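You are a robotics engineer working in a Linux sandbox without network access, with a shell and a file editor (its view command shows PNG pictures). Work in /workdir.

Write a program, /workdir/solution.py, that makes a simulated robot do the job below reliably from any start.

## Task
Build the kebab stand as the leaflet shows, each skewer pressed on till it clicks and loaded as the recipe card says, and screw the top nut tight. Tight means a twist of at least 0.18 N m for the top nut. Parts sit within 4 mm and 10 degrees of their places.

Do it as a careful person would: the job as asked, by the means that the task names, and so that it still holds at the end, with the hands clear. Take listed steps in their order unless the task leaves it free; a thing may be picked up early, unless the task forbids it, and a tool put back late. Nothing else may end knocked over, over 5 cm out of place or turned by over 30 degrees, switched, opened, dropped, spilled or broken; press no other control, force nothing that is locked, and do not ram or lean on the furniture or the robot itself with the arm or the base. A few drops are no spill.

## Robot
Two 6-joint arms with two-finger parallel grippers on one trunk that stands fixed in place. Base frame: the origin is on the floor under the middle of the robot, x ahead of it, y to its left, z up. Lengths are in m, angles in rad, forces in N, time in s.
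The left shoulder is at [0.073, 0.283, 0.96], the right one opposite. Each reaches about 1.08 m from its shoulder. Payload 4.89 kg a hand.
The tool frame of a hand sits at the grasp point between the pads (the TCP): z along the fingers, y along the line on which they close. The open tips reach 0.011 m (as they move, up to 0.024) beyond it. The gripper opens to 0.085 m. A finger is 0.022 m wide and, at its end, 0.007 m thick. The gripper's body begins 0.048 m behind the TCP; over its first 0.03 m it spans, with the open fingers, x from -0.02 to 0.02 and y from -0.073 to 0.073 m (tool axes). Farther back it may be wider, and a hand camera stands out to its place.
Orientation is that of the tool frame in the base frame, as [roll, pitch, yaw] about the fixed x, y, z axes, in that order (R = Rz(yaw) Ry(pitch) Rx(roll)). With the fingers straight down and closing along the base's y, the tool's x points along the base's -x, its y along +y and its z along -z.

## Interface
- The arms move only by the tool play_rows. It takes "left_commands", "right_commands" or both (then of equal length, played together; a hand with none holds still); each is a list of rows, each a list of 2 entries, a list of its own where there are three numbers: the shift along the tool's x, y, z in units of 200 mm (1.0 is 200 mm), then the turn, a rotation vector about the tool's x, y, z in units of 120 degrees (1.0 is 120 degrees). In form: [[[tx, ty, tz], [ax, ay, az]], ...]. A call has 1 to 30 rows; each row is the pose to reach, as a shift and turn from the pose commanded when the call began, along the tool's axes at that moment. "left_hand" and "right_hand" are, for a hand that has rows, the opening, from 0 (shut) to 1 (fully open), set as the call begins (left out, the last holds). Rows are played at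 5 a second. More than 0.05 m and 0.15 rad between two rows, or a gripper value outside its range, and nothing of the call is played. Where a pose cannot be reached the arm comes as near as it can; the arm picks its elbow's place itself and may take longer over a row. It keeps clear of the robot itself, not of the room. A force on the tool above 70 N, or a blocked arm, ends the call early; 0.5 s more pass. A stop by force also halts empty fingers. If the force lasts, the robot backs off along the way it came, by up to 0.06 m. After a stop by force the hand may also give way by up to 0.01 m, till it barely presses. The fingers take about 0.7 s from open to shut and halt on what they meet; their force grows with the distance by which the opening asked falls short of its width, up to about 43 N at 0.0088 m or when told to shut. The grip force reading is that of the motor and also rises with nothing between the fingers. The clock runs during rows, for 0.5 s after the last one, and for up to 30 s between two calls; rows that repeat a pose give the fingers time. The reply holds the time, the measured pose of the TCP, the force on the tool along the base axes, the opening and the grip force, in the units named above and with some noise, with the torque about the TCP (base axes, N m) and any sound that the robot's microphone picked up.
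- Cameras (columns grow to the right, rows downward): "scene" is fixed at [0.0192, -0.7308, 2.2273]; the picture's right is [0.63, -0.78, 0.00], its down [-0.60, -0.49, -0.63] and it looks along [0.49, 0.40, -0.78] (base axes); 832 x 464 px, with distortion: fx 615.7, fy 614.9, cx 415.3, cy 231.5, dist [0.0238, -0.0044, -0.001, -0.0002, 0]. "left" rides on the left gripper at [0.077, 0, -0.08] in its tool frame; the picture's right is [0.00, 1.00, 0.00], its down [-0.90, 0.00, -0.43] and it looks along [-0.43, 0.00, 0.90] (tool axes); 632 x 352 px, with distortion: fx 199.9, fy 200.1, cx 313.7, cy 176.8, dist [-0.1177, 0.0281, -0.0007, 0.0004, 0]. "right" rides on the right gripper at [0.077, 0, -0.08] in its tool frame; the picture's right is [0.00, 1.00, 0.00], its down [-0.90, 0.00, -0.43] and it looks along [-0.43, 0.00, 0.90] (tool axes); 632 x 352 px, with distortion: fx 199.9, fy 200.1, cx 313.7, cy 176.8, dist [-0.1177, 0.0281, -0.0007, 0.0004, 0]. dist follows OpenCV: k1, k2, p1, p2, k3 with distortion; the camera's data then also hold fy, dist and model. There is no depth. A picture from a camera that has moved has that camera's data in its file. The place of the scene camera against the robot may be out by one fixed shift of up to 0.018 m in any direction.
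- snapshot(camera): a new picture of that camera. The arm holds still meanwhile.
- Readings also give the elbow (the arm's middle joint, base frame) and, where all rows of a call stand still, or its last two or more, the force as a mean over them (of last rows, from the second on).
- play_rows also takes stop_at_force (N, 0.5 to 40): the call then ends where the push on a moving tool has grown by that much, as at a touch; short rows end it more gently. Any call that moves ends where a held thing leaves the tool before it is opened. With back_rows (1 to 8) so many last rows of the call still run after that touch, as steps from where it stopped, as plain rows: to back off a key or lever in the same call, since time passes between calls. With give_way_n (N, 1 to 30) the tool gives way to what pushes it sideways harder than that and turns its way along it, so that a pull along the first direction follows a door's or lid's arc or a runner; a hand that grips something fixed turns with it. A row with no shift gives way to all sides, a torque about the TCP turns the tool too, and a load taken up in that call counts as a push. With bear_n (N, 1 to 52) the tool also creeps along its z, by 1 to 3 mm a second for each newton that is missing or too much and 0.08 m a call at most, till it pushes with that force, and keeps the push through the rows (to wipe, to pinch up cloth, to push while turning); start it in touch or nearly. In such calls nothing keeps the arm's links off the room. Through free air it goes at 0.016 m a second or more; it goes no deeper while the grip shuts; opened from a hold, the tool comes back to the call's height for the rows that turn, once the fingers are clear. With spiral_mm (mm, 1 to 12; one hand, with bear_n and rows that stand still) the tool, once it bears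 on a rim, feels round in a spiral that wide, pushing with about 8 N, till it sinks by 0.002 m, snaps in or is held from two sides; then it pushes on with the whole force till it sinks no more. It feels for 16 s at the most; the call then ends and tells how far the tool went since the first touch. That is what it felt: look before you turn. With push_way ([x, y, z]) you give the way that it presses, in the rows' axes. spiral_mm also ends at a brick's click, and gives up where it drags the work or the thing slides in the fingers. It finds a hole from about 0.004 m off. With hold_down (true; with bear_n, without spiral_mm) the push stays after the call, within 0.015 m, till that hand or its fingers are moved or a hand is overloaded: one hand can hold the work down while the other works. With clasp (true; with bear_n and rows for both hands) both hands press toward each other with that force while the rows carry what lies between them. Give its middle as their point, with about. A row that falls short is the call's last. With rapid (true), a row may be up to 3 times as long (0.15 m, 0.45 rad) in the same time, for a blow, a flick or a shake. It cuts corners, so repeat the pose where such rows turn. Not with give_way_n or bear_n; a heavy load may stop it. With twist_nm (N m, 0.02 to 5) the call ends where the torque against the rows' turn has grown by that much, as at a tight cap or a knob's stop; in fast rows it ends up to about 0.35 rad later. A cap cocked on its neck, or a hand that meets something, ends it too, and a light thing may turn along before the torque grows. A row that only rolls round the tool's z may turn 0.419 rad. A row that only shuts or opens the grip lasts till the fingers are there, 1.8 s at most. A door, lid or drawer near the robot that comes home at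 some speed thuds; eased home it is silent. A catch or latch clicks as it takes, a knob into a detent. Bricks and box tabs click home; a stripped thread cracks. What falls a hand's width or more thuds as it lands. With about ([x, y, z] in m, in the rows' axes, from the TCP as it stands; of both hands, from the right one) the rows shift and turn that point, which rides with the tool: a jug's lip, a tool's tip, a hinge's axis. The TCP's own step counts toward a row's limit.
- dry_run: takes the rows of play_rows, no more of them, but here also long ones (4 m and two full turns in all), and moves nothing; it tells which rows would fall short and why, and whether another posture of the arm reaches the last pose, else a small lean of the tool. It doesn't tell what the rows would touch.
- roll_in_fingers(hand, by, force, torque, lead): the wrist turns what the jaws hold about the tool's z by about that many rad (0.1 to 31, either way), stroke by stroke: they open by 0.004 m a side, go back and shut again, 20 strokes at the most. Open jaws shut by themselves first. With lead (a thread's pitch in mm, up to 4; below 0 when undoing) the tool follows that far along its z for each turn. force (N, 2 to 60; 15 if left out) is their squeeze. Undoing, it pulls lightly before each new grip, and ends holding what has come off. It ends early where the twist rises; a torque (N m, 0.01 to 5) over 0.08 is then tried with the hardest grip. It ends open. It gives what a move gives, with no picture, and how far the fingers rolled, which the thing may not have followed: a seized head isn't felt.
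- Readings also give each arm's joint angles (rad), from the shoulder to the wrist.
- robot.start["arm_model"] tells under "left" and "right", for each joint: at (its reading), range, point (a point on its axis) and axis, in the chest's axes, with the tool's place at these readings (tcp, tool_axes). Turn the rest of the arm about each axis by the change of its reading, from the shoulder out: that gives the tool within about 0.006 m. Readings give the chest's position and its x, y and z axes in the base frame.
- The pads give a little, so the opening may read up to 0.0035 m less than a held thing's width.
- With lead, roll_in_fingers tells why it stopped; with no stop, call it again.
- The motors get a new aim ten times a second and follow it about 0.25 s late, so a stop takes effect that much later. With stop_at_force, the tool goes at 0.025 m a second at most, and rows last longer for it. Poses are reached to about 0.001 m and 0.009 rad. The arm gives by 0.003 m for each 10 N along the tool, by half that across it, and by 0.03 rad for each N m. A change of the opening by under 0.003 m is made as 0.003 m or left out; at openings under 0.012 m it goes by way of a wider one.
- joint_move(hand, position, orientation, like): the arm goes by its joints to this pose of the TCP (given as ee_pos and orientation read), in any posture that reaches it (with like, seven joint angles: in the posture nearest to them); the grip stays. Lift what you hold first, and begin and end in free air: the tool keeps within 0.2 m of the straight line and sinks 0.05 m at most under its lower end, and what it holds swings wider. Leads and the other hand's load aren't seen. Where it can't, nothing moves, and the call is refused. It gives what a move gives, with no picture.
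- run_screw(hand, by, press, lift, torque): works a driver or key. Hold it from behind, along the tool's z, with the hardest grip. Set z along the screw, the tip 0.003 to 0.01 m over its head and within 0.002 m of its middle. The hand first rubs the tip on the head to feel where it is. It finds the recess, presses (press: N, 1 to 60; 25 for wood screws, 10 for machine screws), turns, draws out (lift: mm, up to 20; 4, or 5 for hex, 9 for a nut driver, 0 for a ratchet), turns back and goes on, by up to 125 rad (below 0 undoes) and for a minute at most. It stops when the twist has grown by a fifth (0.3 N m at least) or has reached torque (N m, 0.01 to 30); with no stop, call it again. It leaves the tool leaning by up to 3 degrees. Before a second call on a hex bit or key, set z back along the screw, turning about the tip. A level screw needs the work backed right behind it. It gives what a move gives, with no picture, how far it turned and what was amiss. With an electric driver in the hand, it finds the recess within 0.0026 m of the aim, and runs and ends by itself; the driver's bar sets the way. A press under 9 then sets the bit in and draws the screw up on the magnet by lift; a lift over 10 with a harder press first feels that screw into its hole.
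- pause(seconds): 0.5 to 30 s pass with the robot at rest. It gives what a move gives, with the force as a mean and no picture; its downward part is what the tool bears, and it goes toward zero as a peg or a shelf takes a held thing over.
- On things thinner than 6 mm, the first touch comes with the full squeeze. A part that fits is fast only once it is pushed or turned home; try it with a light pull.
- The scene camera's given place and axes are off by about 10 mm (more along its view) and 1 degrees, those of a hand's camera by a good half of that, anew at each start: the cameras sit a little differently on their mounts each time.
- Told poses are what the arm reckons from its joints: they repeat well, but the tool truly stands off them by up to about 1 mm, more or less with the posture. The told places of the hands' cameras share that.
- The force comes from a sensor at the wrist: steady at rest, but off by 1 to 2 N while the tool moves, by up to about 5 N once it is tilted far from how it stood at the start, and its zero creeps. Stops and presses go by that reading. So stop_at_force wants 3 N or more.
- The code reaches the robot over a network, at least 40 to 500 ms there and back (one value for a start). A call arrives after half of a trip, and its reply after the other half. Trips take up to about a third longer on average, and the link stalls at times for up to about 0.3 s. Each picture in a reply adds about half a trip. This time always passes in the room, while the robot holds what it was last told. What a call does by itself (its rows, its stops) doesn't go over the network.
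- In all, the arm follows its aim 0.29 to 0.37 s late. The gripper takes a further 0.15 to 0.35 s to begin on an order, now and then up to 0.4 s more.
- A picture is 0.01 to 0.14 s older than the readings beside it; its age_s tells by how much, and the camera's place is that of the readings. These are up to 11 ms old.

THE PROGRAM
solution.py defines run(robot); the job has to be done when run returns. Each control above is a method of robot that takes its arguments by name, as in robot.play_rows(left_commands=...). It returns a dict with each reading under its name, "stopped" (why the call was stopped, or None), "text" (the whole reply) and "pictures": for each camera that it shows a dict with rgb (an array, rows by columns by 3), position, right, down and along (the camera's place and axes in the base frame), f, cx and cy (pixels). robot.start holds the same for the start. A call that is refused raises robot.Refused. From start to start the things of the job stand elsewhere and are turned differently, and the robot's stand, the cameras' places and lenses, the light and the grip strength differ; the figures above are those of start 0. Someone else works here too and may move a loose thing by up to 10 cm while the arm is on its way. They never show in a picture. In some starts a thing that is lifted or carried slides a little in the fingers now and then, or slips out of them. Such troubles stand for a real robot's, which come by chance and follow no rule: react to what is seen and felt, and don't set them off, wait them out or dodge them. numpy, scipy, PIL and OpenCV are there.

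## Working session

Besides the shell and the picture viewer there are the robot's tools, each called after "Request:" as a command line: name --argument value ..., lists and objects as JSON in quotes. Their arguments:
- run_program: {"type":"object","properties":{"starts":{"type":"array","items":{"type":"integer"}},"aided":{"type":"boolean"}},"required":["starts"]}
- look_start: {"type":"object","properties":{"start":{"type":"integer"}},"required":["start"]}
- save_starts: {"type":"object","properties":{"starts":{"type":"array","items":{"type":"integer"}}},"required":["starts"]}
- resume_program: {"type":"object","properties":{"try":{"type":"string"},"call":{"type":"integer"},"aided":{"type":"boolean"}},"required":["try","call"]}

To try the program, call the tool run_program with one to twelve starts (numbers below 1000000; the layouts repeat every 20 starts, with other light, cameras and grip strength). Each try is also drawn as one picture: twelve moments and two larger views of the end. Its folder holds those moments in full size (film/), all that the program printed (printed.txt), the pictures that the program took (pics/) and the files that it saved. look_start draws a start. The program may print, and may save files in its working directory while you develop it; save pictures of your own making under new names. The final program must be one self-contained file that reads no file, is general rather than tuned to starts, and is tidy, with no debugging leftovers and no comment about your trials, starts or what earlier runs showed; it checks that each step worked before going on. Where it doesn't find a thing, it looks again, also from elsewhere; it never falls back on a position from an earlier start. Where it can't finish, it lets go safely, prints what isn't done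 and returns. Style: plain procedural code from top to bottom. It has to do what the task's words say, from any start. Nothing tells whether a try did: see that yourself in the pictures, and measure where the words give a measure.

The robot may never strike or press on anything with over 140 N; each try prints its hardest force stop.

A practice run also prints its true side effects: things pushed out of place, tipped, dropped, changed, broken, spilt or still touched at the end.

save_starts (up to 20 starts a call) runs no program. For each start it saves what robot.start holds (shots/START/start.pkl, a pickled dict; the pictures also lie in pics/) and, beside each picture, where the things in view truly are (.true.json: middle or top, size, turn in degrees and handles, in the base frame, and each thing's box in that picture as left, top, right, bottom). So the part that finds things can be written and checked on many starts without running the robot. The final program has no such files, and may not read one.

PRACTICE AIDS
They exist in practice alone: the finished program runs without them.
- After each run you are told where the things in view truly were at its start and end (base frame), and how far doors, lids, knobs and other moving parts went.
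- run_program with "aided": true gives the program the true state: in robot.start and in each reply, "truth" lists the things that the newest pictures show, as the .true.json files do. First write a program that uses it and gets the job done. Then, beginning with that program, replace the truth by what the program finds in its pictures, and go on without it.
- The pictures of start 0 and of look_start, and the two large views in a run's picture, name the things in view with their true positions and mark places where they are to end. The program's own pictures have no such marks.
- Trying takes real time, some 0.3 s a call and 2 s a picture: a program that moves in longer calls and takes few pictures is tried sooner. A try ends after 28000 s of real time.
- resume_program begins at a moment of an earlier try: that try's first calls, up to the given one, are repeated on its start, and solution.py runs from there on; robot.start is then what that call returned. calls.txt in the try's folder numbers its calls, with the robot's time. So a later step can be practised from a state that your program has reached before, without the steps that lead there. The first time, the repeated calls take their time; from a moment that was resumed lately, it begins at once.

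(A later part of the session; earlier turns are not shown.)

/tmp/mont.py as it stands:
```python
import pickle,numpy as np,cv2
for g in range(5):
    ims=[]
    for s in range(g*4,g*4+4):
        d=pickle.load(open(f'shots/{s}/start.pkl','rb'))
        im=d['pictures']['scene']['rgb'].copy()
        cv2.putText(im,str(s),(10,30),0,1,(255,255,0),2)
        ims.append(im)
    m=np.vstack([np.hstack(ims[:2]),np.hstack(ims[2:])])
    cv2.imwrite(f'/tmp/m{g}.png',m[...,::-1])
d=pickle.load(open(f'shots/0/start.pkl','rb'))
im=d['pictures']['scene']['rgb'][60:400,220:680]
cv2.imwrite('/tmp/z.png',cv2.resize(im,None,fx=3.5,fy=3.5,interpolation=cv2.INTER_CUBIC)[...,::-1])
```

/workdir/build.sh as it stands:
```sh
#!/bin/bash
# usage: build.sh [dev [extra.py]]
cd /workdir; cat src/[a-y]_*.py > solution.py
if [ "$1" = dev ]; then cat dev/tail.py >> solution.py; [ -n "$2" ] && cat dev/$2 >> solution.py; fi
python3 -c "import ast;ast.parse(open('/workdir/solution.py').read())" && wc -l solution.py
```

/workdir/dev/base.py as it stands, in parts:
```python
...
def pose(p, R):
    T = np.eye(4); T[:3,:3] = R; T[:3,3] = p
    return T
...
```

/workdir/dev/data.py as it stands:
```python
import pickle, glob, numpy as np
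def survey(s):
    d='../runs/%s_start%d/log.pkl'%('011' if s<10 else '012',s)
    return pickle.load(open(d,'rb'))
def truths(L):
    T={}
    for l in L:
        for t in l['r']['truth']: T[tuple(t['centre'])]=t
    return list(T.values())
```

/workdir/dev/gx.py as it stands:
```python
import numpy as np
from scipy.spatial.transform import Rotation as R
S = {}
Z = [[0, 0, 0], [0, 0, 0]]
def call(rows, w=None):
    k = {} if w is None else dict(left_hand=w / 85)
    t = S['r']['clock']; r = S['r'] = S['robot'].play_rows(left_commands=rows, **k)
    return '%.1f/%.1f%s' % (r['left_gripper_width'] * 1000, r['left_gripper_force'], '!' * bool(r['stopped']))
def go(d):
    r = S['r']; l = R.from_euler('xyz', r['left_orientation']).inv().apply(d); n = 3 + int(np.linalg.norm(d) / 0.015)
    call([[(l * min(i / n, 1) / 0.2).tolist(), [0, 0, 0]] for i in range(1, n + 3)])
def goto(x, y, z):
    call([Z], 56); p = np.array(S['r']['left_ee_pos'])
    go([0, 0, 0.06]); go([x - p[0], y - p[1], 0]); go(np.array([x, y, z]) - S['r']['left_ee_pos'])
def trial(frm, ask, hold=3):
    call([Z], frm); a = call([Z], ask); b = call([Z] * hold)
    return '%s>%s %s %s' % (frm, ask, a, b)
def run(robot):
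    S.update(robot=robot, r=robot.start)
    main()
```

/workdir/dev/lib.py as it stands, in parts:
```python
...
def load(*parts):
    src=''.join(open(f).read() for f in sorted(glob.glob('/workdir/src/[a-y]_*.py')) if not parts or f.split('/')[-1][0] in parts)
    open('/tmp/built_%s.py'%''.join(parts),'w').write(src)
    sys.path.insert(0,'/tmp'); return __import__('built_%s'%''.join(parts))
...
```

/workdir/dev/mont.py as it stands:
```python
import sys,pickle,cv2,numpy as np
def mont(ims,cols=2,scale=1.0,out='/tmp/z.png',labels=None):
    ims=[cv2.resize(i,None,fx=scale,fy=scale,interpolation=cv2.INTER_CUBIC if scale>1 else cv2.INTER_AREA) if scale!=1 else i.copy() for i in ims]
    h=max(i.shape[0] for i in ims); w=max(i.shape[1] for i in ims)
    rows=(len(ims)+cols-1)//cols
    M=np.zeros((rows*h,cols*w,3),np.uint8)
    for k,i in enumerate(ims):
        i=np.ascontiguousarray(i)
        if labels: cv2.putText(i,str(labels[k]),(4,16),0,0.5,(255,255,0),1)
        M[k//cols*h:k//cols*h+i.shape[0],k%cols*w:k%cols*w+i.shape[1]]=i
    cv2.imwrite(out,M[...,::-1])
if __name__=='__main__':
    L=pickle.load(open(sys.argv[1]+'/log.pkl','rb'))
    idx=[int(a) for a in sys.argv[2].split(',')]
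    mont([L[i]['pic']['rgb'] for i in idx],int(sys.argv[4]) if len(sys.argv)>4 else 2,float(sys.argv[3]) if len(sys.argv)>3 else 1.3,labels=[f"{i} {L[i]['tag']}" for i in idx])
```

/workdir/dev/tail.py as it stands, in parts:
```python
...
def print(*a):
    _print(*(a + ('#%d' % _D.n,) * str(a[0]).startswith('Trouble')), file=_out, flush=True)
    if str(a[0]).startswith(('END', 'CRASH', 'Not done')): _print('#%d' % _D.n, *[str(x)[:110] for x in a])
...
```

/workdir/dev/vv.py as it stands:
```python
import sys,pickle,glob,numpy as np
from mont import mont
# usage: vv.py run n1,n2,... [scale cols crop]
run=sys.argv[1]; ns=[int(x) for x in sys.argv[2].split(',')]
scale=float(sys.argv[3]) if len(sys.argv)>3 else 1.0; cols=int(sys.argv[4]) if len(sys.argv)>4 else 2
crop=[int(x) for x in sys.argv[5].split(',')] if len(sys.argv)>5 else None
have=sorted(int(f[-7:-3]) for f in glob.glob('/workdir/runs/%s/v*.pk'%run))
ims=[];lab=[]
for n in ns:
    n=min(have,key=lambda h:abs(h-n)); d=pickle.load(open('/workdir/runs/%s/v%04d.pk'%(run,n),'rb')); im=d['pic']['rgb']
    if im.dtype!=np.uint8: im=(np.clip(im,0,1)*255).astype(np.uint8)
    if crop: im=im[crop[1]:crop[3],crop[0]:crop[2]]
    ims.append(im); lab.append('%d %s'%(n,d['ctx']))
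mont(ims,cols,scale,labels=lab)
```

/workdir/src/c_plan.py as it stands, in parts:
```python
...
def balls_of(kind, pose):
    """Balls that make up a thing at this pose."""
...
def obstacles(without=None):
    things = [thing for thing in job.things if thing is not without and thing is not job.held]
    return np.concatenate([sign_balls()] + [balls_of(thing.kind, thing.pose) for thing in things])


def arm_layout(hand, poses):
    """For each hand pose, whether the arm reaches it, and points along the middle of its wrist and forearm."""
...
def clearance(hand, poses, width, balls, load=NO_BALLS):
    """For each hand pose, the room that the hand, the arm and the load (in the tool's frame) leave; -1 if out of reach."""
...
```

Request:
resume_program --try "014_start10" --call 297

```text
start 10: the program ran to its end; ended at 1090 s after 185 calls; force stops 0; side effects: kebab tomato1 broken; picture: runs/024_start10/film.png
truly, at the start (base frame, m): kebab stand middle [0.79, -0.05, 0.826], turned -90.0 degrees; corn wheel middle [0.669, 0.131, 0.761], turned 28.0 degrees; onion round middle [0.929, 0.049, 0.748], turned 144.0 degrees; courgette round middle [0.969, 0.274, 0.749], turned -19.0 degrees; tomato chunk middle [0.883, 0.496, 0.751], turned 77.0 degrees; courgette round middle [0.868, 0.345, 0.757], turned -114.0 degrees; tomato chunk middle [0.82, 0.183, 0.759], turned 13.0 degrees; corn wheel middle [0.634, 0.029, 0.753], turned 21.0 degrees; onion round middle [0.742, 0.28, 0.756], turned 89.0 degrees; onion round middle [0.693, 0.398, 0.753], turned 10.0 degrees; courgette round middle [0.801, 0.111, 0.755], turned 19.0 degrees; tomato chunk middle [0.804, 0.433, 0.751], turned -27.0 degrees; corn wheel middle [0.664, 0.253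, 0.761], turned -164.0 degrees; three-armed holder middle [0.852, -0.359, 0.749], turned -25.0 degrees; butter cup middle [0.779, -0.531, 0.751], turned -178.0 degrees; upright skewer middle [0.692, -0.215, 0.811], turned -85.0 degrees
truly, at the end (base frame, m): kebab stand middle [0.789, -0.05, 0.826], turned -89.0 degrees; corn wheel middle [0.669, 0.131, 0.761], turned 28.0 degrees; onion round middle [0.762, 0.024, 0.803], turned 145.0 degrees; courgette round middle [0.84, -0.019, 0.795], turned -19.0 degrees; tomato chunk middle [0.883, 0.496, 0.751], turned 81.0 degrees; courgette round middle [0.764, -0.066, 0.778], turned -116.0 degrees; tomato chunk middle [0.82, 0.183, 0.759], turned 13.0 degrees; corn wheel middle [0.634, 0.029, 0.753], turned 21.0 degrees; onion round middle [0.84, -0.019, 0.777], turned 94.0 degrees; courgette round middle [0.801, 0.111, 0.755], turned 19.0 degrees; tomato chunk middle [0.804, 0.433, 0.751], turned -31.0 degrees; corn wheel middle [0.763, 0.024, 0.781], turned -162.0 degrees; three-armed holder middle [0.852, -0.359, 0.749], turned -25.0 degrees; butter cup middle [0.779, -0.531, 0.751], turned -178.0 degrees; upright skewer middle [0.763, -0.066, 0.816], turned -84.0 degrees; upright skewer middle [0.841, -0.02, 0.816], turned -105.0 degrees
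tomato1
44>34 36.4/7.6 36.4/8.1 | 54>34 36.4/8.8 36.4/8.5
44>34 36.4/6.9 36.4/7.1 | 54>34 36.0/8.1 36.0/8.6
44>33.5 36.0/8.3 36.0/8.4 | 54>33.5 35.6/9.0 35.6/8.7
44>33 35.6/9.4 35.6/8.8 | 54>33 35.6/8.3 35.6/7.6
44>32.5 35.2/8.5 35.2/8.6 | 54>32.5 35.2/8.8 35.2/8.8
44>32 34.8/8.1 34.8/8.9 | 54>32 34.0/10.1 34.0/9.6
44>31.5 34.0/8.4 34.0/8.9 | 54>31.5 34.0/8.7 34.0/8.8
44>31 34.0/9.4 34.0/9.5 | 54>31 33.6/9.4 33.6/9.9
44>30.5 33.6/9.7 33.6/9.9 | 54>30.5 33.6/10.1 33.6/9.5
44>30 32.8/11.0 32.8/10.4 | 54>30 32.4/10.9 32.4/10.6
tomato2
44>34 36.8/8.9 36.8/9.0 | 54>34 36.8/9.0 36.8/9.2 | 40.3>34 36.8/8.8 36.8/9.2 | 44>34 36.8/9.1 36.8/9.0
44>34 36.8/8.6 36.8/9.0 | 54>34 36.8/9.0 36.8/9.0 | 40.3>34 36.8/9.2 36.8/9.0 | 44>34 36.8/8.6 36.8/8.9
44>34 36.8/8.6 36.8/8.9 | 54>34 36.8/9.1 36.8/8.4 | 40.3>34 36.4/9.1 36.4/8.7 | 44>34 36.4/9.5 36.4/8.2
44>34 36.4/9.0 36.4/9.3 | 54>34 36.4/8.7 36.4/8.7 | 40.3>34 36.4/8.8 36.4/9.4 | 44>34 36.4/9.5 36.4/9.1
44>34 36.4/9.1 36.4/9.1 | 54>34 36.4/8.8 36.4/9.0 | 40.3>34 36.4/8.8 36.4/9.3 | 44>34 36.4/8.8 36.4/8.8
44>34 36.4/8.6 36.4/8.9 | 54>34 36.4/9.7 36.4/8.3 | 40.3>34 36.4/9.9 36.4/9.2 | 44>34 36.4/9.4 36.4/8.7
44>34 36.4/8.6 36.4/8.9 | 54>34 36.4/9.6 36.4/8.8 | 40.3>34 36.4/9.1 36.4/8.6 | 44>34 36.4/8.8 36.4/9.2
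44>34 36.4/9.1 36.4/8.5 | 54>34 36.4/9.4 36.4/8.8 | 40.3>34 36.4/9.1 36.4/9.2 | 44>34 36.4/8.8 36.4/9.6
44>34 36.4/8.5 36.4/9.2 | 54>34 36.4/9.1 36.4/9.2 | 40.3>34 36.4/8.7 36.4/8.9 | 44>34 36.4/8.7 36.4/9.1
44>34 36.4/9.0 36.4/8.9 | 54>34 36.4/9.1 36.4/9.4 | 40.3>34 36.4/9.4 36.4/8.7 | 44>34 36.4/9.2 36.4/9.2
```

```bash
cd /workdir; cat dev/gx.py > solution.py; cat >> solution.py <<'E'
def main():
    print('tomato1', trial(44, 34, 10), trial(44, 33, 30), trial(44, 33, 30), trial(44, 34))
    goto(0.804, 0.433, 0.767)
    print('tomato2', trial(44, 34, 10), trial(44, 32, 30), trial(44, 32, 30), trial(44, 34))
    goto(0.669, 0.131, 0.774)
    print('corn', S['r']['left_ee_pos'])
    for ask in np.arange(48.25, 44.4, -0.25):
        print(ask, ' | '.join(trial(f, float(ask)).split(' ', 1)[1] for f in (52, 56, 52, 60, 52, 54)))
    call([Z], 60)
E
```

```text
(no output)
```

Request:
resume_program --try "014_start10" --call 297

```text
start 10: the program ran to its end; ended at 1209 s after 321 calls; force stops 0; side effects: none; picture: runs/025_start10/film.png
truly, at the start (base frame, m): kebab stand middle [0.79, -0.05, 0.826], turned -90.0 degrees; corn wheel middle [0.669, 0.131, 0.761], turned 28.0 degrees; onion round middle [0.929, 0.049, 0.748], turned 144.0 degrees; courgette round middle [0.969, 0.274, 0.749], turned -19.0 degrees; tomato chunk middle [0.883, 0.496, 0.751], turned 77.0 degrees; courgette round middle [0.868, 0.345, 0.757], turned -114.0 degrees; tomato chunk middle [0.82, 0.183, 0.759], turned 13.0 degrees; corn wheel middle [0.634, 0.029, 0.753], turned 21.0 degrees; onion round middle [0.742, 0.28, 0.756], turned 89.0 degrees; onion round middle [0.693, 0.398, 0.753], turned 10.0 degrees; courgette round middle [0.801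, 0.111, 0.755], turned 19.0 degrees; tomato chunk middle [0.804, 0.433, 0.751], turned -27.0 degrees; corn wheel middle [0.664, 0.253, 0.761], turned -164.0 degrees; three-armed holder middle [0.852, -0.359, 0.749], turned -25.0 degrees; butter cup middle [0.779, -0.531, 0.751], turned -178.0 degrees; upright skewer middle [0.692, -0.215, 0.811], turned -85.0 degrees
truly, at the end (base frame, m): kebab stand middle [0.789, -0.05, 0.826], turned -89.0 degrees; corn wheel middle [0.669, 0.131, 0.761], turned 29.0 degrees; onion round middle [0.762, 0.024, 0.803], turned 145.0 degrees; courgette round middle [0.84, -0.019, 0.795], turned -19.0 degrees; tomato chunk middle [0.883, 0.496, 0.751], turned 78.0 degrees; courgette round middle [0.764, -0.066, 0.778], turned -116.0 degrees; tomato chunk middle [0.82, 0.183, 0.759], turned 13.0 degrees; corn wheel middle [0.634, 0.029, 0.753], turned 21.0 degrees; onion round middle [0.84, -0.019, 0.777], turned 94.0 degrees; courgette round middle [0.801, 0.11, 0.755], turned 19.0 degrees; tomato chunk middle [0.804, 0.433, 0.751], turned -28.0 degrees; corn wheel middle [0.763, 0.024, 0.781], turned -162.0 degrees; three-armed holder middle [0.852, -0.359, 0.749], turned -25.0 degrees; butter cup middle [0.779, -0.531, 0.751], turned -178.0 degrees; upright skewer middle [0.763, -0.066, 0.816], turned -84.0 degrees; upright skewer middle [0.841, -0.02, 0.816], turned -105.0 degrees
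tomato1 44>34 36.4/7.6 36.4/8.1 44>33 35.2/9.8 35.2/9.5 44>33 35.2/8.1 35.2/6.7 44>34 35.6/5.1 35.6/4.9
tomato2 44>34 36.8/8.8 36.8/9.0 44>32 34.8/11.6 34.8/11.9 44>32 34.8/11.9 34.8/11.0 44>34 35.6/3.9 36.0/3.8
corn [0.6687, 0.1309, 0.7743]
48.25 48.4/0.1 48.4/0.1 | 48.4/0.0 48.4/0.1 | 48.4/0.2 48.4/0.1 | 48.4/0.0 48.4/0.0 | 48.4/0.2 48.4/0.1 | 48.4/0.1 48.4/0.0
48.0 48.4/0.0 48.4/0.0 | 48.4/0.1 48.4/0.0 | 48.4/0.1 48.4/0.1 | 48.4/0.1 48.4/0.1 | 48.4/0.0 48.4/0.0 | 48.4/0.0 48.4/0.0
47.75 48.0/0.8 48.0/0.4 | 48.0/0.4 48.0/0.2 | 48.0/0.0 48.0/0.7 | 48.0/0.2 48.0/0.1 | 48.0/0.0 48.0/0.1 | 48.0/0.1 48.0/0.0
47.5 48.0/0.1 48.0/0.1 | 48.0/0.0 48.0/0.1 | 48.0/0.1 48.0/0.1 | 48.0/0.2 48.0/0.0 | 48.0/0.0 48.0/0.1 | 48.0/0.2 48.0/0.0
47.25 48.0/0.0 48.0/0.0 | 48.0/0.0 48.0/0.1 | 48.0/0.1 48.0/0.1 | 48.0/0.1 48.0/0.0 | 48.0/0.0 48.0/0.1 | 48.0/0.0 48.0/0.1
47.0 48.0/2.8 48.0/2.4 | 48.0/0.3 48.0/0.6 | 48.0/2.6 48.0/2.2 | 48.0/0.8 48.0/1.4 | 48.0/2.5 48.0/2.7 | 48.0/0.8 48.0/0.2
46.75 47.6/1.9 47.6/2.5 | 47.6/3.1 47.6/3.3 | 48.0/1.0 48.0/1.3 | 47.6/2.6 47.6/2.6 | 47.6/3.4 47.6/3.2 | 48.0/1.1 48.0/0.9
46.5 47.6/2.5 47.6/2.8 | 47.6/3.5 47.6/3.3 | 47.6/3.0 47.6/3.0 | 47.6/3.6 47.6/4.2 | 47.6/3.0 47.6/3.0 | 47.6/3.4 47.6/3.4
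46.25 47.6/3.3 47.6/3.2 | 47.6/3.1 47.6/3.8 | 48.0/3.5 48.0/3.4 | 48.0/3.5 48.0/3.7 | 48.0/3.2 48.0/3.2 | 48.0/3.5 48.0/3.3
46.0 48.0/4.3 48.0/3.9 | 48.0/4.4 48.0/4.6 | 48.0/6.5 48.0/6.2 | 48.0/4.2 48.0/3.5 | 48.0/3.9 48.0/4.1 | 48.0/4.1 48.0/4.2
45.75 48.0/6.8 48.0/6.7 | 48.0/6.6 48.0/7.3 | 48.0/7.0 48.0/6.8 | 48.0/7.0 48.0/7.0 | 48.0/6.9 48.0/7.2 | 48.0/6.9 48.0/6.7
45.5 48.0/7.0 48.0/6.8 | 48.0/7.1 48.0/7.3 | 48.0/6.7 48.0/6.7 | 47.6/7.1 47.6/6.7 | 47.6/6.9 47.6/7.1 | 47.6/9.3 47.6/8.5
45.25 48.0/6.5 48.0/6.8 | 48.0/6.4 48.0/7.0 | 48.0/6.8 48.0/6.6 | 48.0/6.6 48.0/6.8 | 48.0/7.2 48.0/6.3 | 48.0/6.4 48.0/6.3
45.0 48.0/6.7 48.0/6.9 | 48.0/6.4 48.0/6.9 | 48.0/8.4 48.0/9.4 | 48.0/7.2 48.0/7.4 | 47.6/7.2 47.6/6.4 | 47.6/6.6 47.6/7.0
44.75 47.6/9.5 47.6/8.7 | 47.6/9.4 47.6/9.6 | 48.0/9.3 48.0/9.3 | 48.0/9.2 48.0/10.1 | 48.0/9.9 48.0/9.6 | 48.0/9.2 48.0/9.1
44.5 48.0/9.6 48.0/9.2 | 48.0/9.4 48.0/9.5 | 48.0/9.3 48.0/9.7 | 47.6/9.3 47.6/9.3 | 47.6/9.0 47.6/8.9 | 48.0/9.7 47.6/9.2
```

```bash
cd /workdir; cat dev/lib.py | head -30; ./build.sh; cat > /tmp/t1.py <<'E'
import sys,pickle,numpy as np,time
sys.path.insert(0,'/workdir'); import solution as S
np.set_printoptions(suppress=True,precision=4,linewidth=200)
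J=S.job
def state(run,n):
    import glob
    f=[f for f in sorted(glob.glob('/workdir/runs/%s/[sv]*.pk'%run),key=lambda f:f[-7:]) if int(f[-7:-3])<=n][-1]
    d=pickle.load(open(f,'rb')); vars(J).update(d.get('job',d)); return f[-8:]
for run,n in (('020_start5',133),('020_start3',384),('020_start0',207),('020_start15',274),('020_start8',268)):
    print(run,state(run,n),J.hand,J.pose[J.hand],J.width[J.hand],J.held and J.held.kind)
    h=J.hand; p=J.pose[h]; load=S.balls_of(J.held.kind,J.grasp) if J.held else S.NO_BALLS
    for dz in (0,0.01,0.03,0.07):
        q=(p+[0,0,dz,0,0])[None]; print('  ',dz,S.arm_layout(h,q)[0],S.clearance(h,q,J.width[h],S.obstacles(),load))
E
python3 /tmp/t1.py; grep -B8 -m1 "no clear way" runs/020_start{0,3,15}/log.txt | cut -d- -f2- | cut -c1-150
```

```text
import sys,glob,pickle,numpy as np
from data import *
from mont import mont
def load(*parts):
    src=''.join(open(f).read() for f in sorted(glob.glob('/workdir/src/[a-y]_*.py')) if not parts or f.split('/')[-1][0] in parts)
    open('/tmp/built_%s.py'%''.join(parts),'w').write(src)
    sys.path.insert(0,'/tmp'); return __import__('built_%s'%''.join(parts))
def reset(S):
    S.job.mount={h:np.zeros(6) for h in S.SIDE}; S.job.casts={h:[] for h in S.SIDE}
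np.set_printoptions(suppress=True,precision=4,linewidth=200)
KIND={'kebab':'stand','butter':'cup','three-armed':'holder','upright':'skewer'}
def kind_of(t): n=t['name'].split()[0]; return KIND.get(n,n)
1369 solution.py
020_start5 v0133.pk right [ 0.8923 -0.0252  0.9358  0.5256  0.089 ] 0.04 None
   0 [False] [-1.]
   0.01 [False] [-1.]
   0.03 [False] [-1.]
   0.07 [False] [-1.]
020_start3 s0384.pk left [ 0.7022 -0.2191  0.9175  1.4015 -0.082 ] 0.0624 None
   0 [False] [-1.]
   0.01 [False] [-1.]
   0.03 [False] [-1.]
   0.07 [False] [-1.]
020_start0 s0207.pk right [ 0.824   0.0488  0.9365  1.7436 -0.005 ] 0.0401 None
   0 [False] [-1.]
   0.01 [False] [-1.]
   0.03 [False] [-1.]
   0.07 [False] [-1.]
020_start15 v0274.pk right [ 0.9453  0.0544  0.8307 -2.2689 -0.437 ] 0.0389 courgette
   0 [False] [-1.]
   0.01 [False] [-1.]
   0.03 [False] [-1.]
   0.07 [False] [-1.]
020_start8 v0268.pk right [ 0.9116 -0.1782  0.8216 -0.5236  0.002 ] 0.054 None
   0 [ True] [0.0417]
   0.01 [ True] [0.048]
   0.03 [ True] [0.0569]
   0.07 [ True] [0.0714]
  #196 t453 r hand=0.0 [0.8198 0.0478 0.9176] F [-0.4, 0.5, -0.4] Tz -0.01 w 0.0 34.3  
  #200 t458 r stop=4 [0.8235 0.0486 0.9079] F [0.1, -0.1, 0.5] Tz 0.02 w 0.0 34.6 STOP  the force on the tool changed by as m 
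  #201 t460 r bear=15 push= [0.8236 0.0485 0.9076] F [0.0, 0.3, 15.4] Tz 0.0 w 0.0 34.6  
  #202 t462 r bear=25 push= [0.8242 0.0486 0.9073] F [0.3, 0.2, 24.8] Tz 0.0 w 0.0 34.6  
  #203 t465 r bear=35 push= [0.8238 0.049  0.9063] F [-0.8, 0.0, 34.3] Tz 0.01 w 0.0 34.3  snap
  #206 t470 r hand=0.471 [0.824  0.0488 0.9365] F [-0.4, 0.4, -0.6] Tz 0.01 w 0.0401 0.1  
#207 real 565 FIT_ON ('skewer', 1)
#207 real 566 TAKE skewer [ 0.724 -0.229  0.745] right tilt 10 yaw 20 -> 20 stand rel 0.750 cost 0.9
runs/020_start0/log.txt:Trouble: the right hand has no clear way to where it has to go. #207
-
  #373 held corn in take: err [-0.6 -0.9  0.1] tilt 0
  #376 held corn in thread: err [-1.1 -0.3 -0.6] tilt 0
  #376 measure stand q1.00 moved [ 0.3 -0.6  0. ] 0.0 err [-0.1 -0.1 -0. ] yaw -0.2 tilt 0
  #380 t786 l stop=4 [ 0.7014 -0.2188  0.8935] F [0.5, 0.4, -0.7] Tz -0.01 w 0.0473 12.0  
  #381 t789 l stop=4 [ 0.7016 -0.2189  0.8476] F [0.3, -0.3, -1.1] Tz -0.01 w 0.0473 12.6  
  #382 t791 l hand=0.729 [ 0.7016 -0.2189  0.8478] F [0.4, -0.2, -0.4] Tz -0.01 w 0.0624 0.0  
#384 real 977 FIT_ON ('tomato', 0)
#384 real 977 TAKE tomato [0.837 0.306 0.74 ] left tilt 0 yaw 90 -> 90 stand rel 0.842 cost 0.9
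runs/020_start3/log.txt:Trouble: the left hand has no clear way to where it has to go. #384
-
  #266 t574 r stop=4 [0.9448 0.054  0.7759] F [-1.7, -0.5, 1.5] Tz -0.04 w 0.0551 0.0  
  #267 t576 r hand=0.588 [0.9447 0.054  0.7759] F [-2.4, -0.7, 1.5] Tz -0.06 w 0.0505 0.0  
  #268 t577 r hand=0.529 [0.9447 0.054  0.7759] F [-2.4, -0.5, 1.2] Tz -0.06 w 0.0452 0.0  
  #269 t579 r hand=0.486 [0.9448 0.054  0.7759] F [-2.1, -0.8, 1.4] Tz -0.04 w 0.0413 0.0  
  #270 t581 r hand=0.424 [0.9447 0.0539 0.7762] F [-2.3, -0.8, 2.4] Tz -0.05 w 0.0389 11.2  
  #271 t582 r  [0.9447 0.0539 0.7762] F [-1.9, -0.6, 2.0] Tz -0.05 w 0.0389 10.7  
  #272 measure courgette q0.98 moved [-0. -0.  0.] 0.0 err [-0.2 -1.1  0.5] tilt 0
  #274 held courgette in take: err [-0.6 -0.6 -0. ] tilt 0
runs/020_start15/log.txt:Trouble: the right hand has no clear way to where it has to go. #274
```

```bash
cd /workdir/runs; sed -n '/FIT_ON (.skewer., 0)/,/BACK_OFF/p' 020_start0/log.txt | head -26 | cut -c1-140; echo; grep -n "" 020_start6/log.txt | sed -n '/FIT_ON (.skewer., 0)/,/no skewer is/p' | cut -d: -f2- | cut -c1-140 | head -90
```

```text
#68 real 214 FIT_ON ('skewer', 0)
#68 real 214 TAKE skewer [ 0.724 -0.329  0.745] right tilt 0 yaw 100 -> 100 stand rel 0.750 cost 0.1
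  #72 t192 r hand=0.224 [ 0.7237 -0.3286  0.9117] F [0.0, 0.7, 0.1] Tz 0.01 w 0.019 0.0  
  #73 measure skewer q0.95 moved [0.1 0.5 0. ] 0.0 err [   1.2 -100.7   -0. ] tilt 0
  #75 t197 r stop=4 [ 0.7246 -0.3293  0.8563] F [0.0, 0.4, -0.2] Tz 0.02 w 0.019 0.0  
  #77 t200 r hand=0.0 [ 0.7239 -0.3283  0.8575] F [-0.4, -0.1, 0.0] Tz 0.02 w 0.0048 39.9  
  #78 t202 r  [ 0.7239 -0.3283  0.8575] F [-0.3, -0.1, 0.0] Tz 0.02 w 0.0048 39.9  
  #79 measure skewer q0.95 moved [0.1 0.1 0. ] 0.0 err [   1.3 -100.5   -0. ] tilt 0
  #81 held skewer in take: err [   1.6 -100.7   35.1] tilt 0
  #85 held skewer in thread: err [ 99.2 276.3  30.3] tilt 0
  #85 measure stand q0.97 moved [-0.3  0.2  0. ] 0.0 err [0.1 0.5 0. ] yaw 0.2 tilt 0
  #87 t219 r stop=4 [0.8215 0.0483 0.868 ] F [0.0, 0.4, 0.2] Tz 0.02 w 0.0048 40.0 STOP  the force on the tool changed by as m 
  #92 t228 r stop=4 [0.823  0.0484 0.8678] F [0.0, 0.6, 0.1] Tz 0.01 w 0.0048 40.2 STOP  the force on the tool changed by as m 
  #95 t233 r stop=4 [0.8212 0.0488 0.868 ] F [0.3, 0.3, 0.6] Tz 0.01 w 0.0048 40.5 STOP  the force on the tool changed by as m 
  #98 t238 r stop=4 [0.8213 0.0498 0.8681] F [-0.4, -0.2, 0.5] Tz 0.01 w 0.0048 40.2 STOP  the force on the tool changed by as m 
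  #103 t246 r stop=4 [0.8217 0.0465 0.868 ] F [0.0, 0.5, 0.6] Tz 0.02 w 0.0048 39.6 STOP  the force on the tool changed by as m 
  #108 t253 r stop=4 [0.823  0.0511 0.8768] F [0.0, 0.4, 0.4] Tz 0.0 w 0.0048 40.4 STOP  the force on the tool changed by as m 
  #113 t262 r stop=4 [0.8207 0.0469 0.868 ] F [-0.3, 0.3, 1.3] Tz -0.01 w 0.0048 40.3 STOP  the force on the tool changed by as m 
  #118 t269 r stop=4 [0.8196 0.051  0.8766] F [0.2, 0.0, 0.0] Tz -0.02 w 0.0048 39.7 STOP  the force on the tool changed by as m 
  #121 t273 r stop=4 [0.8239 0.0468 0.8763] F [-0.2, -0.1, 0.2] Tz -0.01 w 0.0048 40.3 STOP  the force on the tool changed by as m 
Trouble: the skewer does not go on. #122
#122 real 351 BACK_OFF 
#174 real 481 FIT_ON ('skewer', 0)
#174 real 482 TAKE skewer [ 0.724 -0.279  0.745] right tilt 0 yaw 100 -> 100 stand rel 0.750 cost 0.3
  #178 t420 r hand=0.224 [ 0.7236 -0.2788  0.9109] F [-0.3, 0.2, 0.2] Tz 0.02 w 0.0187 0.0  
  #179 measure skewer q0.95 moved [-0.1  0.6  0. ] 0.0 err [  0.8 -50.7  -0. ] tilt 0

#45 real 136 FIT_ON ('skewer', 0)
#45 real 136 TAKE skewer [ 0.636 -0.37   0.745] right tilt 0 yaw 100 -> 100 stand rel 0.750 cost 0.2
  #48 t128 r hand=0.224 [ 0.6364 -0.3702  0.9118] F [0.7, -0.8, 0.0] Tz 0.0 w 0.0193 0.3  
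  #49 measure skewer q0.96 moved [-0.3  0.1  0. ] 0.0 err [-16.6 -98.6  -0. ] tilt 0
  #51 t134 r stop=4 [ 0.6348 -0.3692  0.8574] F [0.2, -0.3, 0.1] Tz 0.01 w 0.0193 0.1  
  #53 t136 r hand=0.0 [ 0.6356 -0.3696  0.8563] F [0.7, -0.3, 0.3] Tz 0.01 w 0.0048 28.9  
  #54 t138 r  [ 0.6357 -0.3696  0.8563] F [0.6, 0.0, 0.4] Tz 0.02 w 0.0048 29.4  
  #55 measure skewer q0.95 moved [0.1 0.2 0. ] 0.0 err [-16.5 -98.3  -0. ] tilt 0
  #57 held skewer in take: err [-16.7 -98.4  35.2] tilt 0
  #61 held skewer in thread: err [ 64.3 246.6  38.9] tilt 0
  #61 measure stand q1.00 moved [-0.1  0.2  0. ] 0.0 err [-0.2  0.8  0. ] yaw -0.2 tilt 0
  #65 t157 r stop=4 [ 0.7156 -0.0253  0.8742] F [-1.0, -0.3, 1.6] Tz 0.01 w 0.0048 29.1 STOP  the force on the tool changed by as m 
  #69 t162 r stop=4 [ 0.7152 -0.025   0.8741] F [0.8, -0.7, 0.9] Tz -0.01 w 0.0048 29.2 STOP  the force on the tool changed by as m 
  #72 t166 r stop=4 [ 0.7126 -0.025   0.8741] F [0.2, -0.1, 0.4] Tz 0.01 w 0.0048 29.6 STOP  the force on the tool changed by as m 
  #75 t170 r stop=4 [ 0.7138 -0.0235  0.8741] F [0.5, -0.5, 0.4] Tz -0.01 w 0.0048 29.3 STOP  the force on the tool changed by as m 
  #80 t176 r stop=4 [ 0.7141 -0.0266  0.8742] F [0.6, -0.1, 0.6] Tz 0.01 w 0.0048 29.2 STOP  the force on the tool changed by as m 
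  #83 t180 r stop=4 [ 0.7153 -0.0231  0.8741] F [0.1, -0.2, 0.5] Tz -0.01 w 0.0048 29.1 STOP  the force on the tool changed by as m 
  #88 t186 r stop=4 [ 0.7116 -0.0262  0.8742] F [0.9, -0.4, 0.7] Tz 0.0 w 0.0048 29.2 STOP  the force on the tool changed by as m 
  #93 t192 r stop=4 [ 0.7122 -0.0237  0.8742] F [0.1, -0.2, 1.1] Tz -0.01 w 0.0048 29.0 STOP  the force on the tool changed by as m 
  #98 t198 r stop=4 [ 0.7158 -0.0278  0.874 ] F [0.3, 0.5, 0.2] Tz 0.0 w 0.0048 28.8 STOP  the force on the tool changed by as m 
Trouble: the skewer does not go on. #99
#99 real 253 BACK_OFF 
  #104 held skewer in put_down: err [-16.5 -97.3  39.5] tilt 0
  #106 t213 r stop=4 [ 0.6355 -0.3712  0.8763] F [0.7, -0.4, 0.9] Tz -0.01 w 0.0048 29.1 STOP  the force on the tool changed by as m 
  #107 t214 r hand=0.224 [ 0.6355 -0.3711  0.8764] F [0.6, -0.4, 0.4] Tz 0.01 w 0.0188 0.1  
#108 real 278 SURVEY 
  #109 t218 r hand=1.0 [ 0.6353 -0.3707  0.9311] F [0.2, -0.1, -0.1] Tz -0.02 w 0.0851 0.0  
  #132 t267 l hand=1.0 [0.4997 0.4996 1.0516] F [0.1, -0.3, 0.7] Tz 0.01 w 0.0851 0.0  
#148 real 365 TAKE_STOCK 
   mount {'right': array([-0.0044,  0.0031,  0.0054,  0.0051, -0.0025, -0.0077]), 'left': array([-0.0027,  0.0008,  0.0031, -0.0063,  0.0006
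    sta[ 0.745 -0.07 ] ske[ 0.644 -0.32 ] ske[ 0.653 -0.271] hol[ 0.709 -0.501] cup[ 0.858 -0.309] nut[ 0.778 -0.301] cor[0.632 0.093]/ cor[
#148 real 374 FIT_ON ('skewer', 0)
#148 real 375 TAKE skewer [ 0.644 -0.32   0.745] right tilt 0 yaw 90 -> 90 stand rel 0.750 cost 0.2
  #152 t331 r hand=0.224 [ 0.6444 -0.3208  0.912 ] F [0.3, 0.0, 0.0] Tz 0.01 w 0.0188 0.1  
  #153 measure skewer q0.97 moved [-0.1  0.2  0. ] 0.0 err [ -8.1 -49.3  -0. ] tilt 0
  #155 t336 r stop=4 [ 0.6439 -0.3202  0.857 ] F [0.5, 0.0, 0.3] Tz 0.02 w 0.0188 0.0  
  #156 t338 r hand=0.0 [ 0.6439 -0.3202  0.8571] F [0.5, -0.2, 0.7] Tz 0.03 w 0.0048 29.1  
  #157 t339 r  [ 0.6439 -0.3202  0.8571] F [0.3, 0.1, 0.4] Tz 0.03 w 0.0048 29.2  
  #158 measure skewer q0.95 moved [0.3 0.3 0. ] 0.0 err [ -7.8 -49.   -0. ] tilt 0
  #160 held skewer in take: err [ -8.7 -48.6  35.3] tilt 0
  #164 held skewer in thread: err [ 69.6 247.   30.2] tilt 0
  #164 measure stand q0.95 moved [ 4.2 -1.1  0. ] 0.0 err [-0.6  0.1  0. ] yaw 2.8 tilt 0
Trouble: the stand is no longer where it was. #164
#164 real 418 BACK_OFF 
  #169 held skewer in put_down: err [ -8.1 -49.7  40.9] tilt 0
  #173 t365 r stop=4 [ 0.6435 -0.3189  0.8973] F [0.8, 0.0, -0.4] Tz 0.01 w 0.0048 29.2 STOP  the force on the tool changed by as m 
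  #174 t366 r hand=0.224 [ 0.6435 -0.3189  0.8976] F [0.6, -0.5, 0.0] Tz 0.01 w 0.0188 0.1  
  #175 t368 r  [ 0.6431 -0.3187  0.9531] F [0.0, -0.5, -0.2] Tz 0.0 w 0.0188 0.0  thud, thud, thud
#175 real 446 SURVEY 
  #176 t370 r hand=1.0 [ 0.6431 -0.3186  0.953 ] F [0.1, -0.6, -0.2] Tz 0.0 w 0.0851 0.1  
  #199 t419 l hand=1.0 [0.5003 0.5003 1.0494] F [0.3, -0.4, 0.6] Tz 0.03 w 0.0851 0.0  
#213 real 527 TAKE_STOCK 
   mount {'right': array([-0.0044,  0.0031,  0.0054,  0.0051, -0.0025, -0.0077]), 'left': array([-0.0027,  0.0008,  0.0031, -0.0063,  0.0006
    sta[ 0.75  -0.072] ske[ 0.653 -0.271] hol[ 0.709 -0.501] cup[ 0.858 -0.309] nut[ 0.777 -0.301] cor[0.632 0.093]/ cor[0.725 0.102] cor[0.
#213 real 536 FIT_ON ('skewer', 0)
#213 real 536 TAKE skewer [ 0.653 -0.271  0.745] right tilt 0 yaw 90 -> 90 stand rel 0.750 cost 0.2
  #217 t478 r hand=0.224 [ 0.6533 -0.2704  0.9123] F [0.6, -0.3, 0.3] Tz 0.01 w 0.0188 0.1  
  #218 measure skewer q0.98 moved [-0.   0.5  0. ] 0.0 err [ 0.4  0.9 -0. ] tilt 0
  #220 t483 r stop=4 [ 0.6535 -0.2704  0.8568] F [0.4, -0.1, 0.5] Tz 0.01 w 0.0188 0.1  
  #221 t485 r hand=0.0 [ 0.6535 -0.2704  0.8569] F [0.4, -0.4, 0.8] Tz 0.01 w 0.0048 28.9  
  #222 t486 r  [ 0.6536 -0.2704  0.8569] F [0.4, 0.0, 0.5] Tz 0.0 w 0.0048 29.0  
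  #223 measure skewer q0.95 moved [-0.1  0.1  0. ] 0.0 err [ 0.3  1.  -0. ] tilt 0
  #225 held skewer in take: err [ 0.2  0.8 -0.3] tilt 0
  #228 held skewer in thread: err [0.3 0.8 0.6] tilt 0
  #228 measure stand q0.95 moved [0.1 0.2 0. ] 0.0 err [-0.5  0.2  0. ] yaw 0.3 tilt 0
  #232 t500 r stop=4 [ 0.7279 -0.0249  0.8634] F [0.9, 0.5, 1.5] Tz 0.01 w 0.0048 28.9 STOP  the force on the tool changed by as m 
  #233 t502 r hand=0.224 [ 0.7279 -0.0249  0.8634] F [0.8, 0.2, 0.9] Tz 0.03 w 0.0188 0.1  
  #235 t505 r hand=0.0 [ 0.7278 -0.0247  0.9179] F [1.1, -0.3, 0.1] Tz -0.01 w 0.0 25.9  
  #239 t510 r stop=4 [ 0.7316 -0.0237  0.9074] F [0.7, -0.5, 1.4] Tz 0.01 w 0.0 26.1 STOP  the force on the tool changed by as m 
  #240 t512 r bear=15 push= [ 0.7319 -0.0234  0.9071] F [0.7, -0.2, 13.5] Tz 0.01 w 0.0 25.8  
  #241 t514 r bear=25 push= [ 0.732  -0.0239  0.9062] F [-0.8, -0.5, 24.6] Tz -0.01 w 0.0 25.5  snap
  #244 t518 r hand=0.471 [ 0.7319 -0.0239  0.9361] F [0.4, 0.0, 0.1] Tz 0.0 w 0.04 0.1  
#245 real 602 FIT_ON ('skewer', 1)
Trouble: no skewer is to be seen. #245
```

```bash
cd /workdir/dev; sed -n '/#179/,/#200/p' ../runs/020_start0/log.txt | cut -c1-130; python3 - <<'E'
import pickle,numpy as np
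np.set_printoptions(suppress=True,precision=4,linewidth=200)
for r,ns in (('020_start6',(55,57,61,104,160,164,169)),('020_start0',(79,81,85))):
    for n in ns:
        d=pickle.load(open('/workdir/runs/%s/v%04d.pk'%(r,n),'rb')); J=d['job']
        print(r,n,d['ctx'],J['pose'][d['hand']],[ (t['centre'],t['tilt']) for t in d['truth'] if 'skewer' in t['name']])
E
python3 vv.py 020_start6 57,61,104,160,164,169 2.5 3 240,130,390,300; sed -n 56,66p ../runs/020_start6/calls.txt | cut -c1-80
```

```text
  #179 measure skewer q0.95 moved [-0.1  0.6  0. ] 0.0 err [  0.8 -50.7  -0. ] tilt 0
  #181 t426 r stop=4 [ 0.7236 -0.279   0.8562] F [-0.1, -0.2, 0.3] Tz 0.01 w 0.0187 0.0  
  #183 t429 r hand=0.0 [ 0.7235 -0.2789  0.8571] F [-0.1, 0.5, 0.2] Tz 0.01 w 0.0048 40.2  
  #184 t430 r  [ 0.7235 -0.2789  0.8571] F [-0.2, 0.3, 0.1] Tz 0.01 w 0.0048 40.0  
  #185 measure skewer q0.96 moved [-0.   0.2  0. ] 0.0 err [  0.8 -50.5  -0. ] tilt 0
  #187 held skewer in take: err [  1.  -50.4  35.7] tilt 0
  #191 held skewer in thread: err [ 98.2 275.8  30.3] tilt 0
  #191 measure stand q0.96 moved [-0.1  0.   0. ] 0.0 err [ 0.7 -0.7  0. ] yaw -0.0 tilt 0
  #193 t448 r stop=4 [0.8203 0.048  0.865 ] F [-0.5, 0.4, -0.7] Tz 0.0 w 0.0048 39.5 STOP  the force on the tool changed by as m 
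  #194 t449 r hand=0.224 [0.8203 0.048  0.865 ] F [-0.2, -0.3, -0.5] Tz 0.0 w 0.0187 0.1  
  #196 t453 r hand=0.0 [0.8198 0.0478 0.9176] F [-0.4, 0.5, -0.4] Tz -0.01 w 0.0 34.3  
  #200 t458 r stop=4 [0.8235 0.0486 0.9079] F [0.1, -0.1, 0.5] Tz 0.02 w 0.0 34.6 STOP  the force on the tool changed by as m 
020_start6 55 take [ 0.6357 -0.3696  0.8563  1.7486 -0.002 ] [([0.652, -0.271, 0.811], 0)]
020_start6 57 take [ 0.6355 -0.3697  0.8915  1.7486 -0.002 ] [([0.652, -0.271, 0.811], 0)]
020_start6 61 thread [ 0.7161 -0.0249  0.8952  1.7476  0.002 ] [([0.652, -0.271, 0.811], 0)]
020_start6 104 put_down [ 0.6356 -0.3689  0.8958  1.7486  0.004 ] [([0.652, -0.271, 0.811], 0)]
020_start6 160 take [ 0.644  -0.3199  0.8924  1.5746  0.004 ] [([0.653, -0.271, 0.811], 0)]
020_start6 164 thread [ 0.7224 -0.024   0.8873  1.5656 -0.002 ] [([0.653, -0.271, 0.811], 0)]
020_start6 169 put_down [ 0.6446 -0.3205  0.898   1.5756 -0.007 ] [([0.653, -0.271, 0.811], 0)]
020_start0 79 take [ 0.7239 -0.3283  0.8575  1.7376 -0.    ] [([0.723, -0.228, 0.811], 0)]
020_start0 81 take [ 0.7243 -0.3282  0.8926  1.7386 -0.005 ] [([0.723, -0.228, 0.811], 0)]
020_start0 85 thread [ 0.8216  0.0485  0.8878  1.7456 -0.    ] [([0.723, -0.228, 0.811], 0)]
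56 139.7 s play_rows
57 139.9 s snapshot
58 145.6 s play_rows
59 149.4 s play_rows
60 151.2 s play_rows
61 151.4 s snapshot
62 152.9 s play_rows
63 154.1 s play_rows
64 155.3 s play_rows
65 156.7 s play_rows
66 157.8 s play_rows
```

View /tmp/z.png

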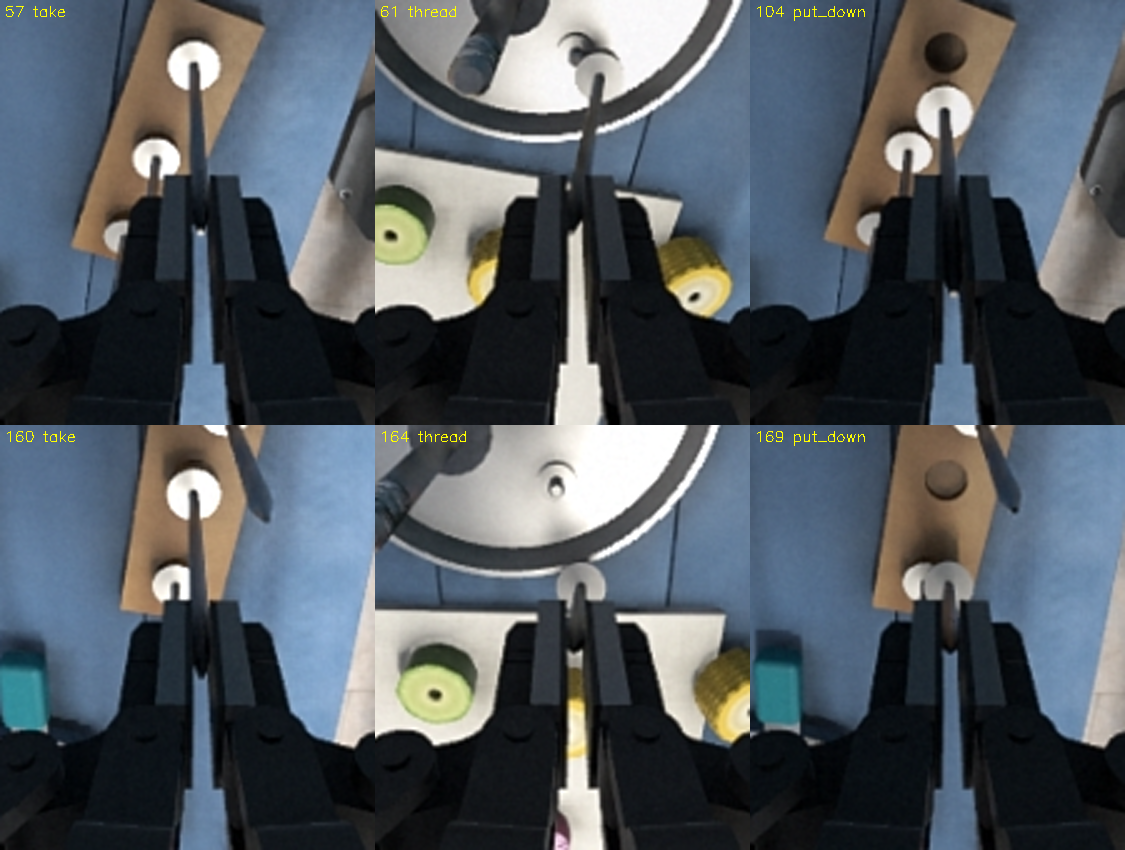

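```bash
cd /workdir/runs; python3 - <<'E'
import re,glob,numpy as np
n=0
for f in sorted(glob.glob('020_start*/log.txt')+glob.glob('014_start*/log.txt')):
    c=0
    for l in open(f):
        m=re.search(r'#(\d+) held (\w+) in (\w+): err \[(.*?)\](.*) tilt (\d+)',l)
        if not m or m[2]=='skewer': continue
        e=np.array(m[4].split(),float); c+=m[3]!='take'
        if np.abs(e).max()>1.6 or int(m[6])>2: print(f[:11],l.strip())
    print(f[:11],c,'carries')
E
python3 - <<'E'
import pickle,glob,numpy as np,sys,cv2
sys.path.insert(0,'/workdir/dev')
ims=[]
for f in sorted(glob.glob('/workdir/runs/020_start*/v*.pk')+glob.glob('/workdir/runs/014_start*/v*.pk')):
    d=pickle.load(open(f,'rb')); J=d['job']
    if J['held'] and J['held'].kind=='skewer' and d['ctx']=='thread':
        im=np.ascontiguousarray(d['pic']['rgb'][135:270,285:345]); im=(im*255 if im.max()<=1.01 else im).astype(np.uint8)
        im=cv2.resize(im,None,fx=1.5,fy=1.5); cv2.putText(im,f.split('/')[-2][1:3]+'s'+f.split('start')[1].split('/')[0]+' '+f[-6:-3],(1,10),0,0.36,(255,255,0),1); ims.append(im)
print(len(ims))
while len(ims)%13: ims.append(ims[0]*0)
cv2.imwrite('/tmp/z.png',np.vstack([np.hstack(ims[i:i+13]) for i in range(0,len(ims),13)])[...,::-1])
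E
```

```text
014_start0/ #418 held tomato in take: err [ 2.4  0.6 -0.3] tilt 0
014_start0/ #421 held tomato in put_down: err [ 2.  -0.2 -0.5] tilt 0
014_start0/ #458 held courgette in take: err [ 1.  -0.4  0.4] tilt 18
014_start0/ #461 held courgette in put_down: err [ 1.2 -0.6  0.4] tilt 18
014_start0/ #669 held corn in take: err [-0.2  0.4  0.6] tilt 20
014_start0/ #671 held corn in put_down: err [-0.5  0.1  1. ] tilt 20
014_start0/ 18 carries
014_start10 5 carries
014_start15 0 carries
014_start4/ #398 held courgette in take: err [-1.9  0.7 -0.5] tilt 1
014_start4/ 14 carries
020_start0/ 1 carries
020_start1/ #228 held onion in thread: err [-1.8  0.2  0.2] tilt 0
020_start1/ #279 held tomato in thread: err [ 0.3  1.7 -0.5] tilt 1
020_start1/ #429 held onion in take: err [-1.2  0.6  0.8] tilt 12
020_start1/ #431 held onion in put_down: err [-1.   0.1  0.6] tilt 12
020_start1/ #451 held onion in take: err [-1.8  0.6 -0.4] tilt 0
020_start1/ 15 carries
020_start10 #329 held tomato in thread: err [0.5 1.7 0. ] tilt 0
020_start10 #352 held courgette in take: err [ 1.2 -0.3  0.3] tilt 16
020_start10 #354 held courgette in put_down: err [0.8 0.7 0.9] tilt 16
020_start10 #378 held courgette in thread: err [-0.  -0.8  5.2] tilt 0
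020_start10 #560 held onion in take: err [1.5 0.2 0.1] tilt 12
020_start10 #562 held onion in put_down: err [ 0.9 -0.1  0. ] tilt 12
020_start10 16 carries
020_start15 5 carries
020_start2/ #251 held courgette in take: err [ 0.5  0.  -0.2] tilt 14
020_start2/ #253 held courgette in put_down: err [ 1.2  0.7 -0.9] tilt 15
020_start2/ #359 held tomato in thread: err [ 2.   0.8 -0.1] tilt 0
020_start2/ 10 carries
020_start3/ #182 held onion in thread: err [-1.9  0.3  0.5] tilt 0
020_start3/ #303 held courgette in take: err [ 1.1  1.1 -0.5] tilt 22
020_start3/ #305 held courgette in put_down: err [0.7 1.  0. ] tilt 22
020_start3/ 10 carries
020_start4/ #369 held courgette in take: err [-1.8 -0.2  0.3] tilt 0
020_start4/ 14 carries
020_start5/ 1 carries
020_start6/ 0 carries
020_start7/ #294 held courgette in take: err [ 0.2 -0.2  0.1] tilt 15
020_start7/ #297 held courgette in put_down: err [-0.3  0.3 -0.4] tilt 15
020_start7/ #342 held tomato in take: err [ 1.7  2.5 -0.1] tilt 0
020_start7/ #345 held tomato in thread: err [1.5 2.6 0.4] tilt 0
020_start7/ #438 held onion in take: err [-2.  -0.   1.7] tilt 14
020_start7/ #440 held onion in put_down: err [-2.  -0.5  1.9] tilt 14
020_start7/ 16 carries
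020_start8/ 5 carries
020_start9/ #334 held tomato in take: err [-0.1  1.7 -0.3] tilt 0
020_start9/ #431 held tomato in take: err [2.6 1.5 0.3] tilt 0
020_start9/ #434 held tomato in thread: err [2.1 1.7 0.2] tilt 0
020_start9/ 8 carries
46
```

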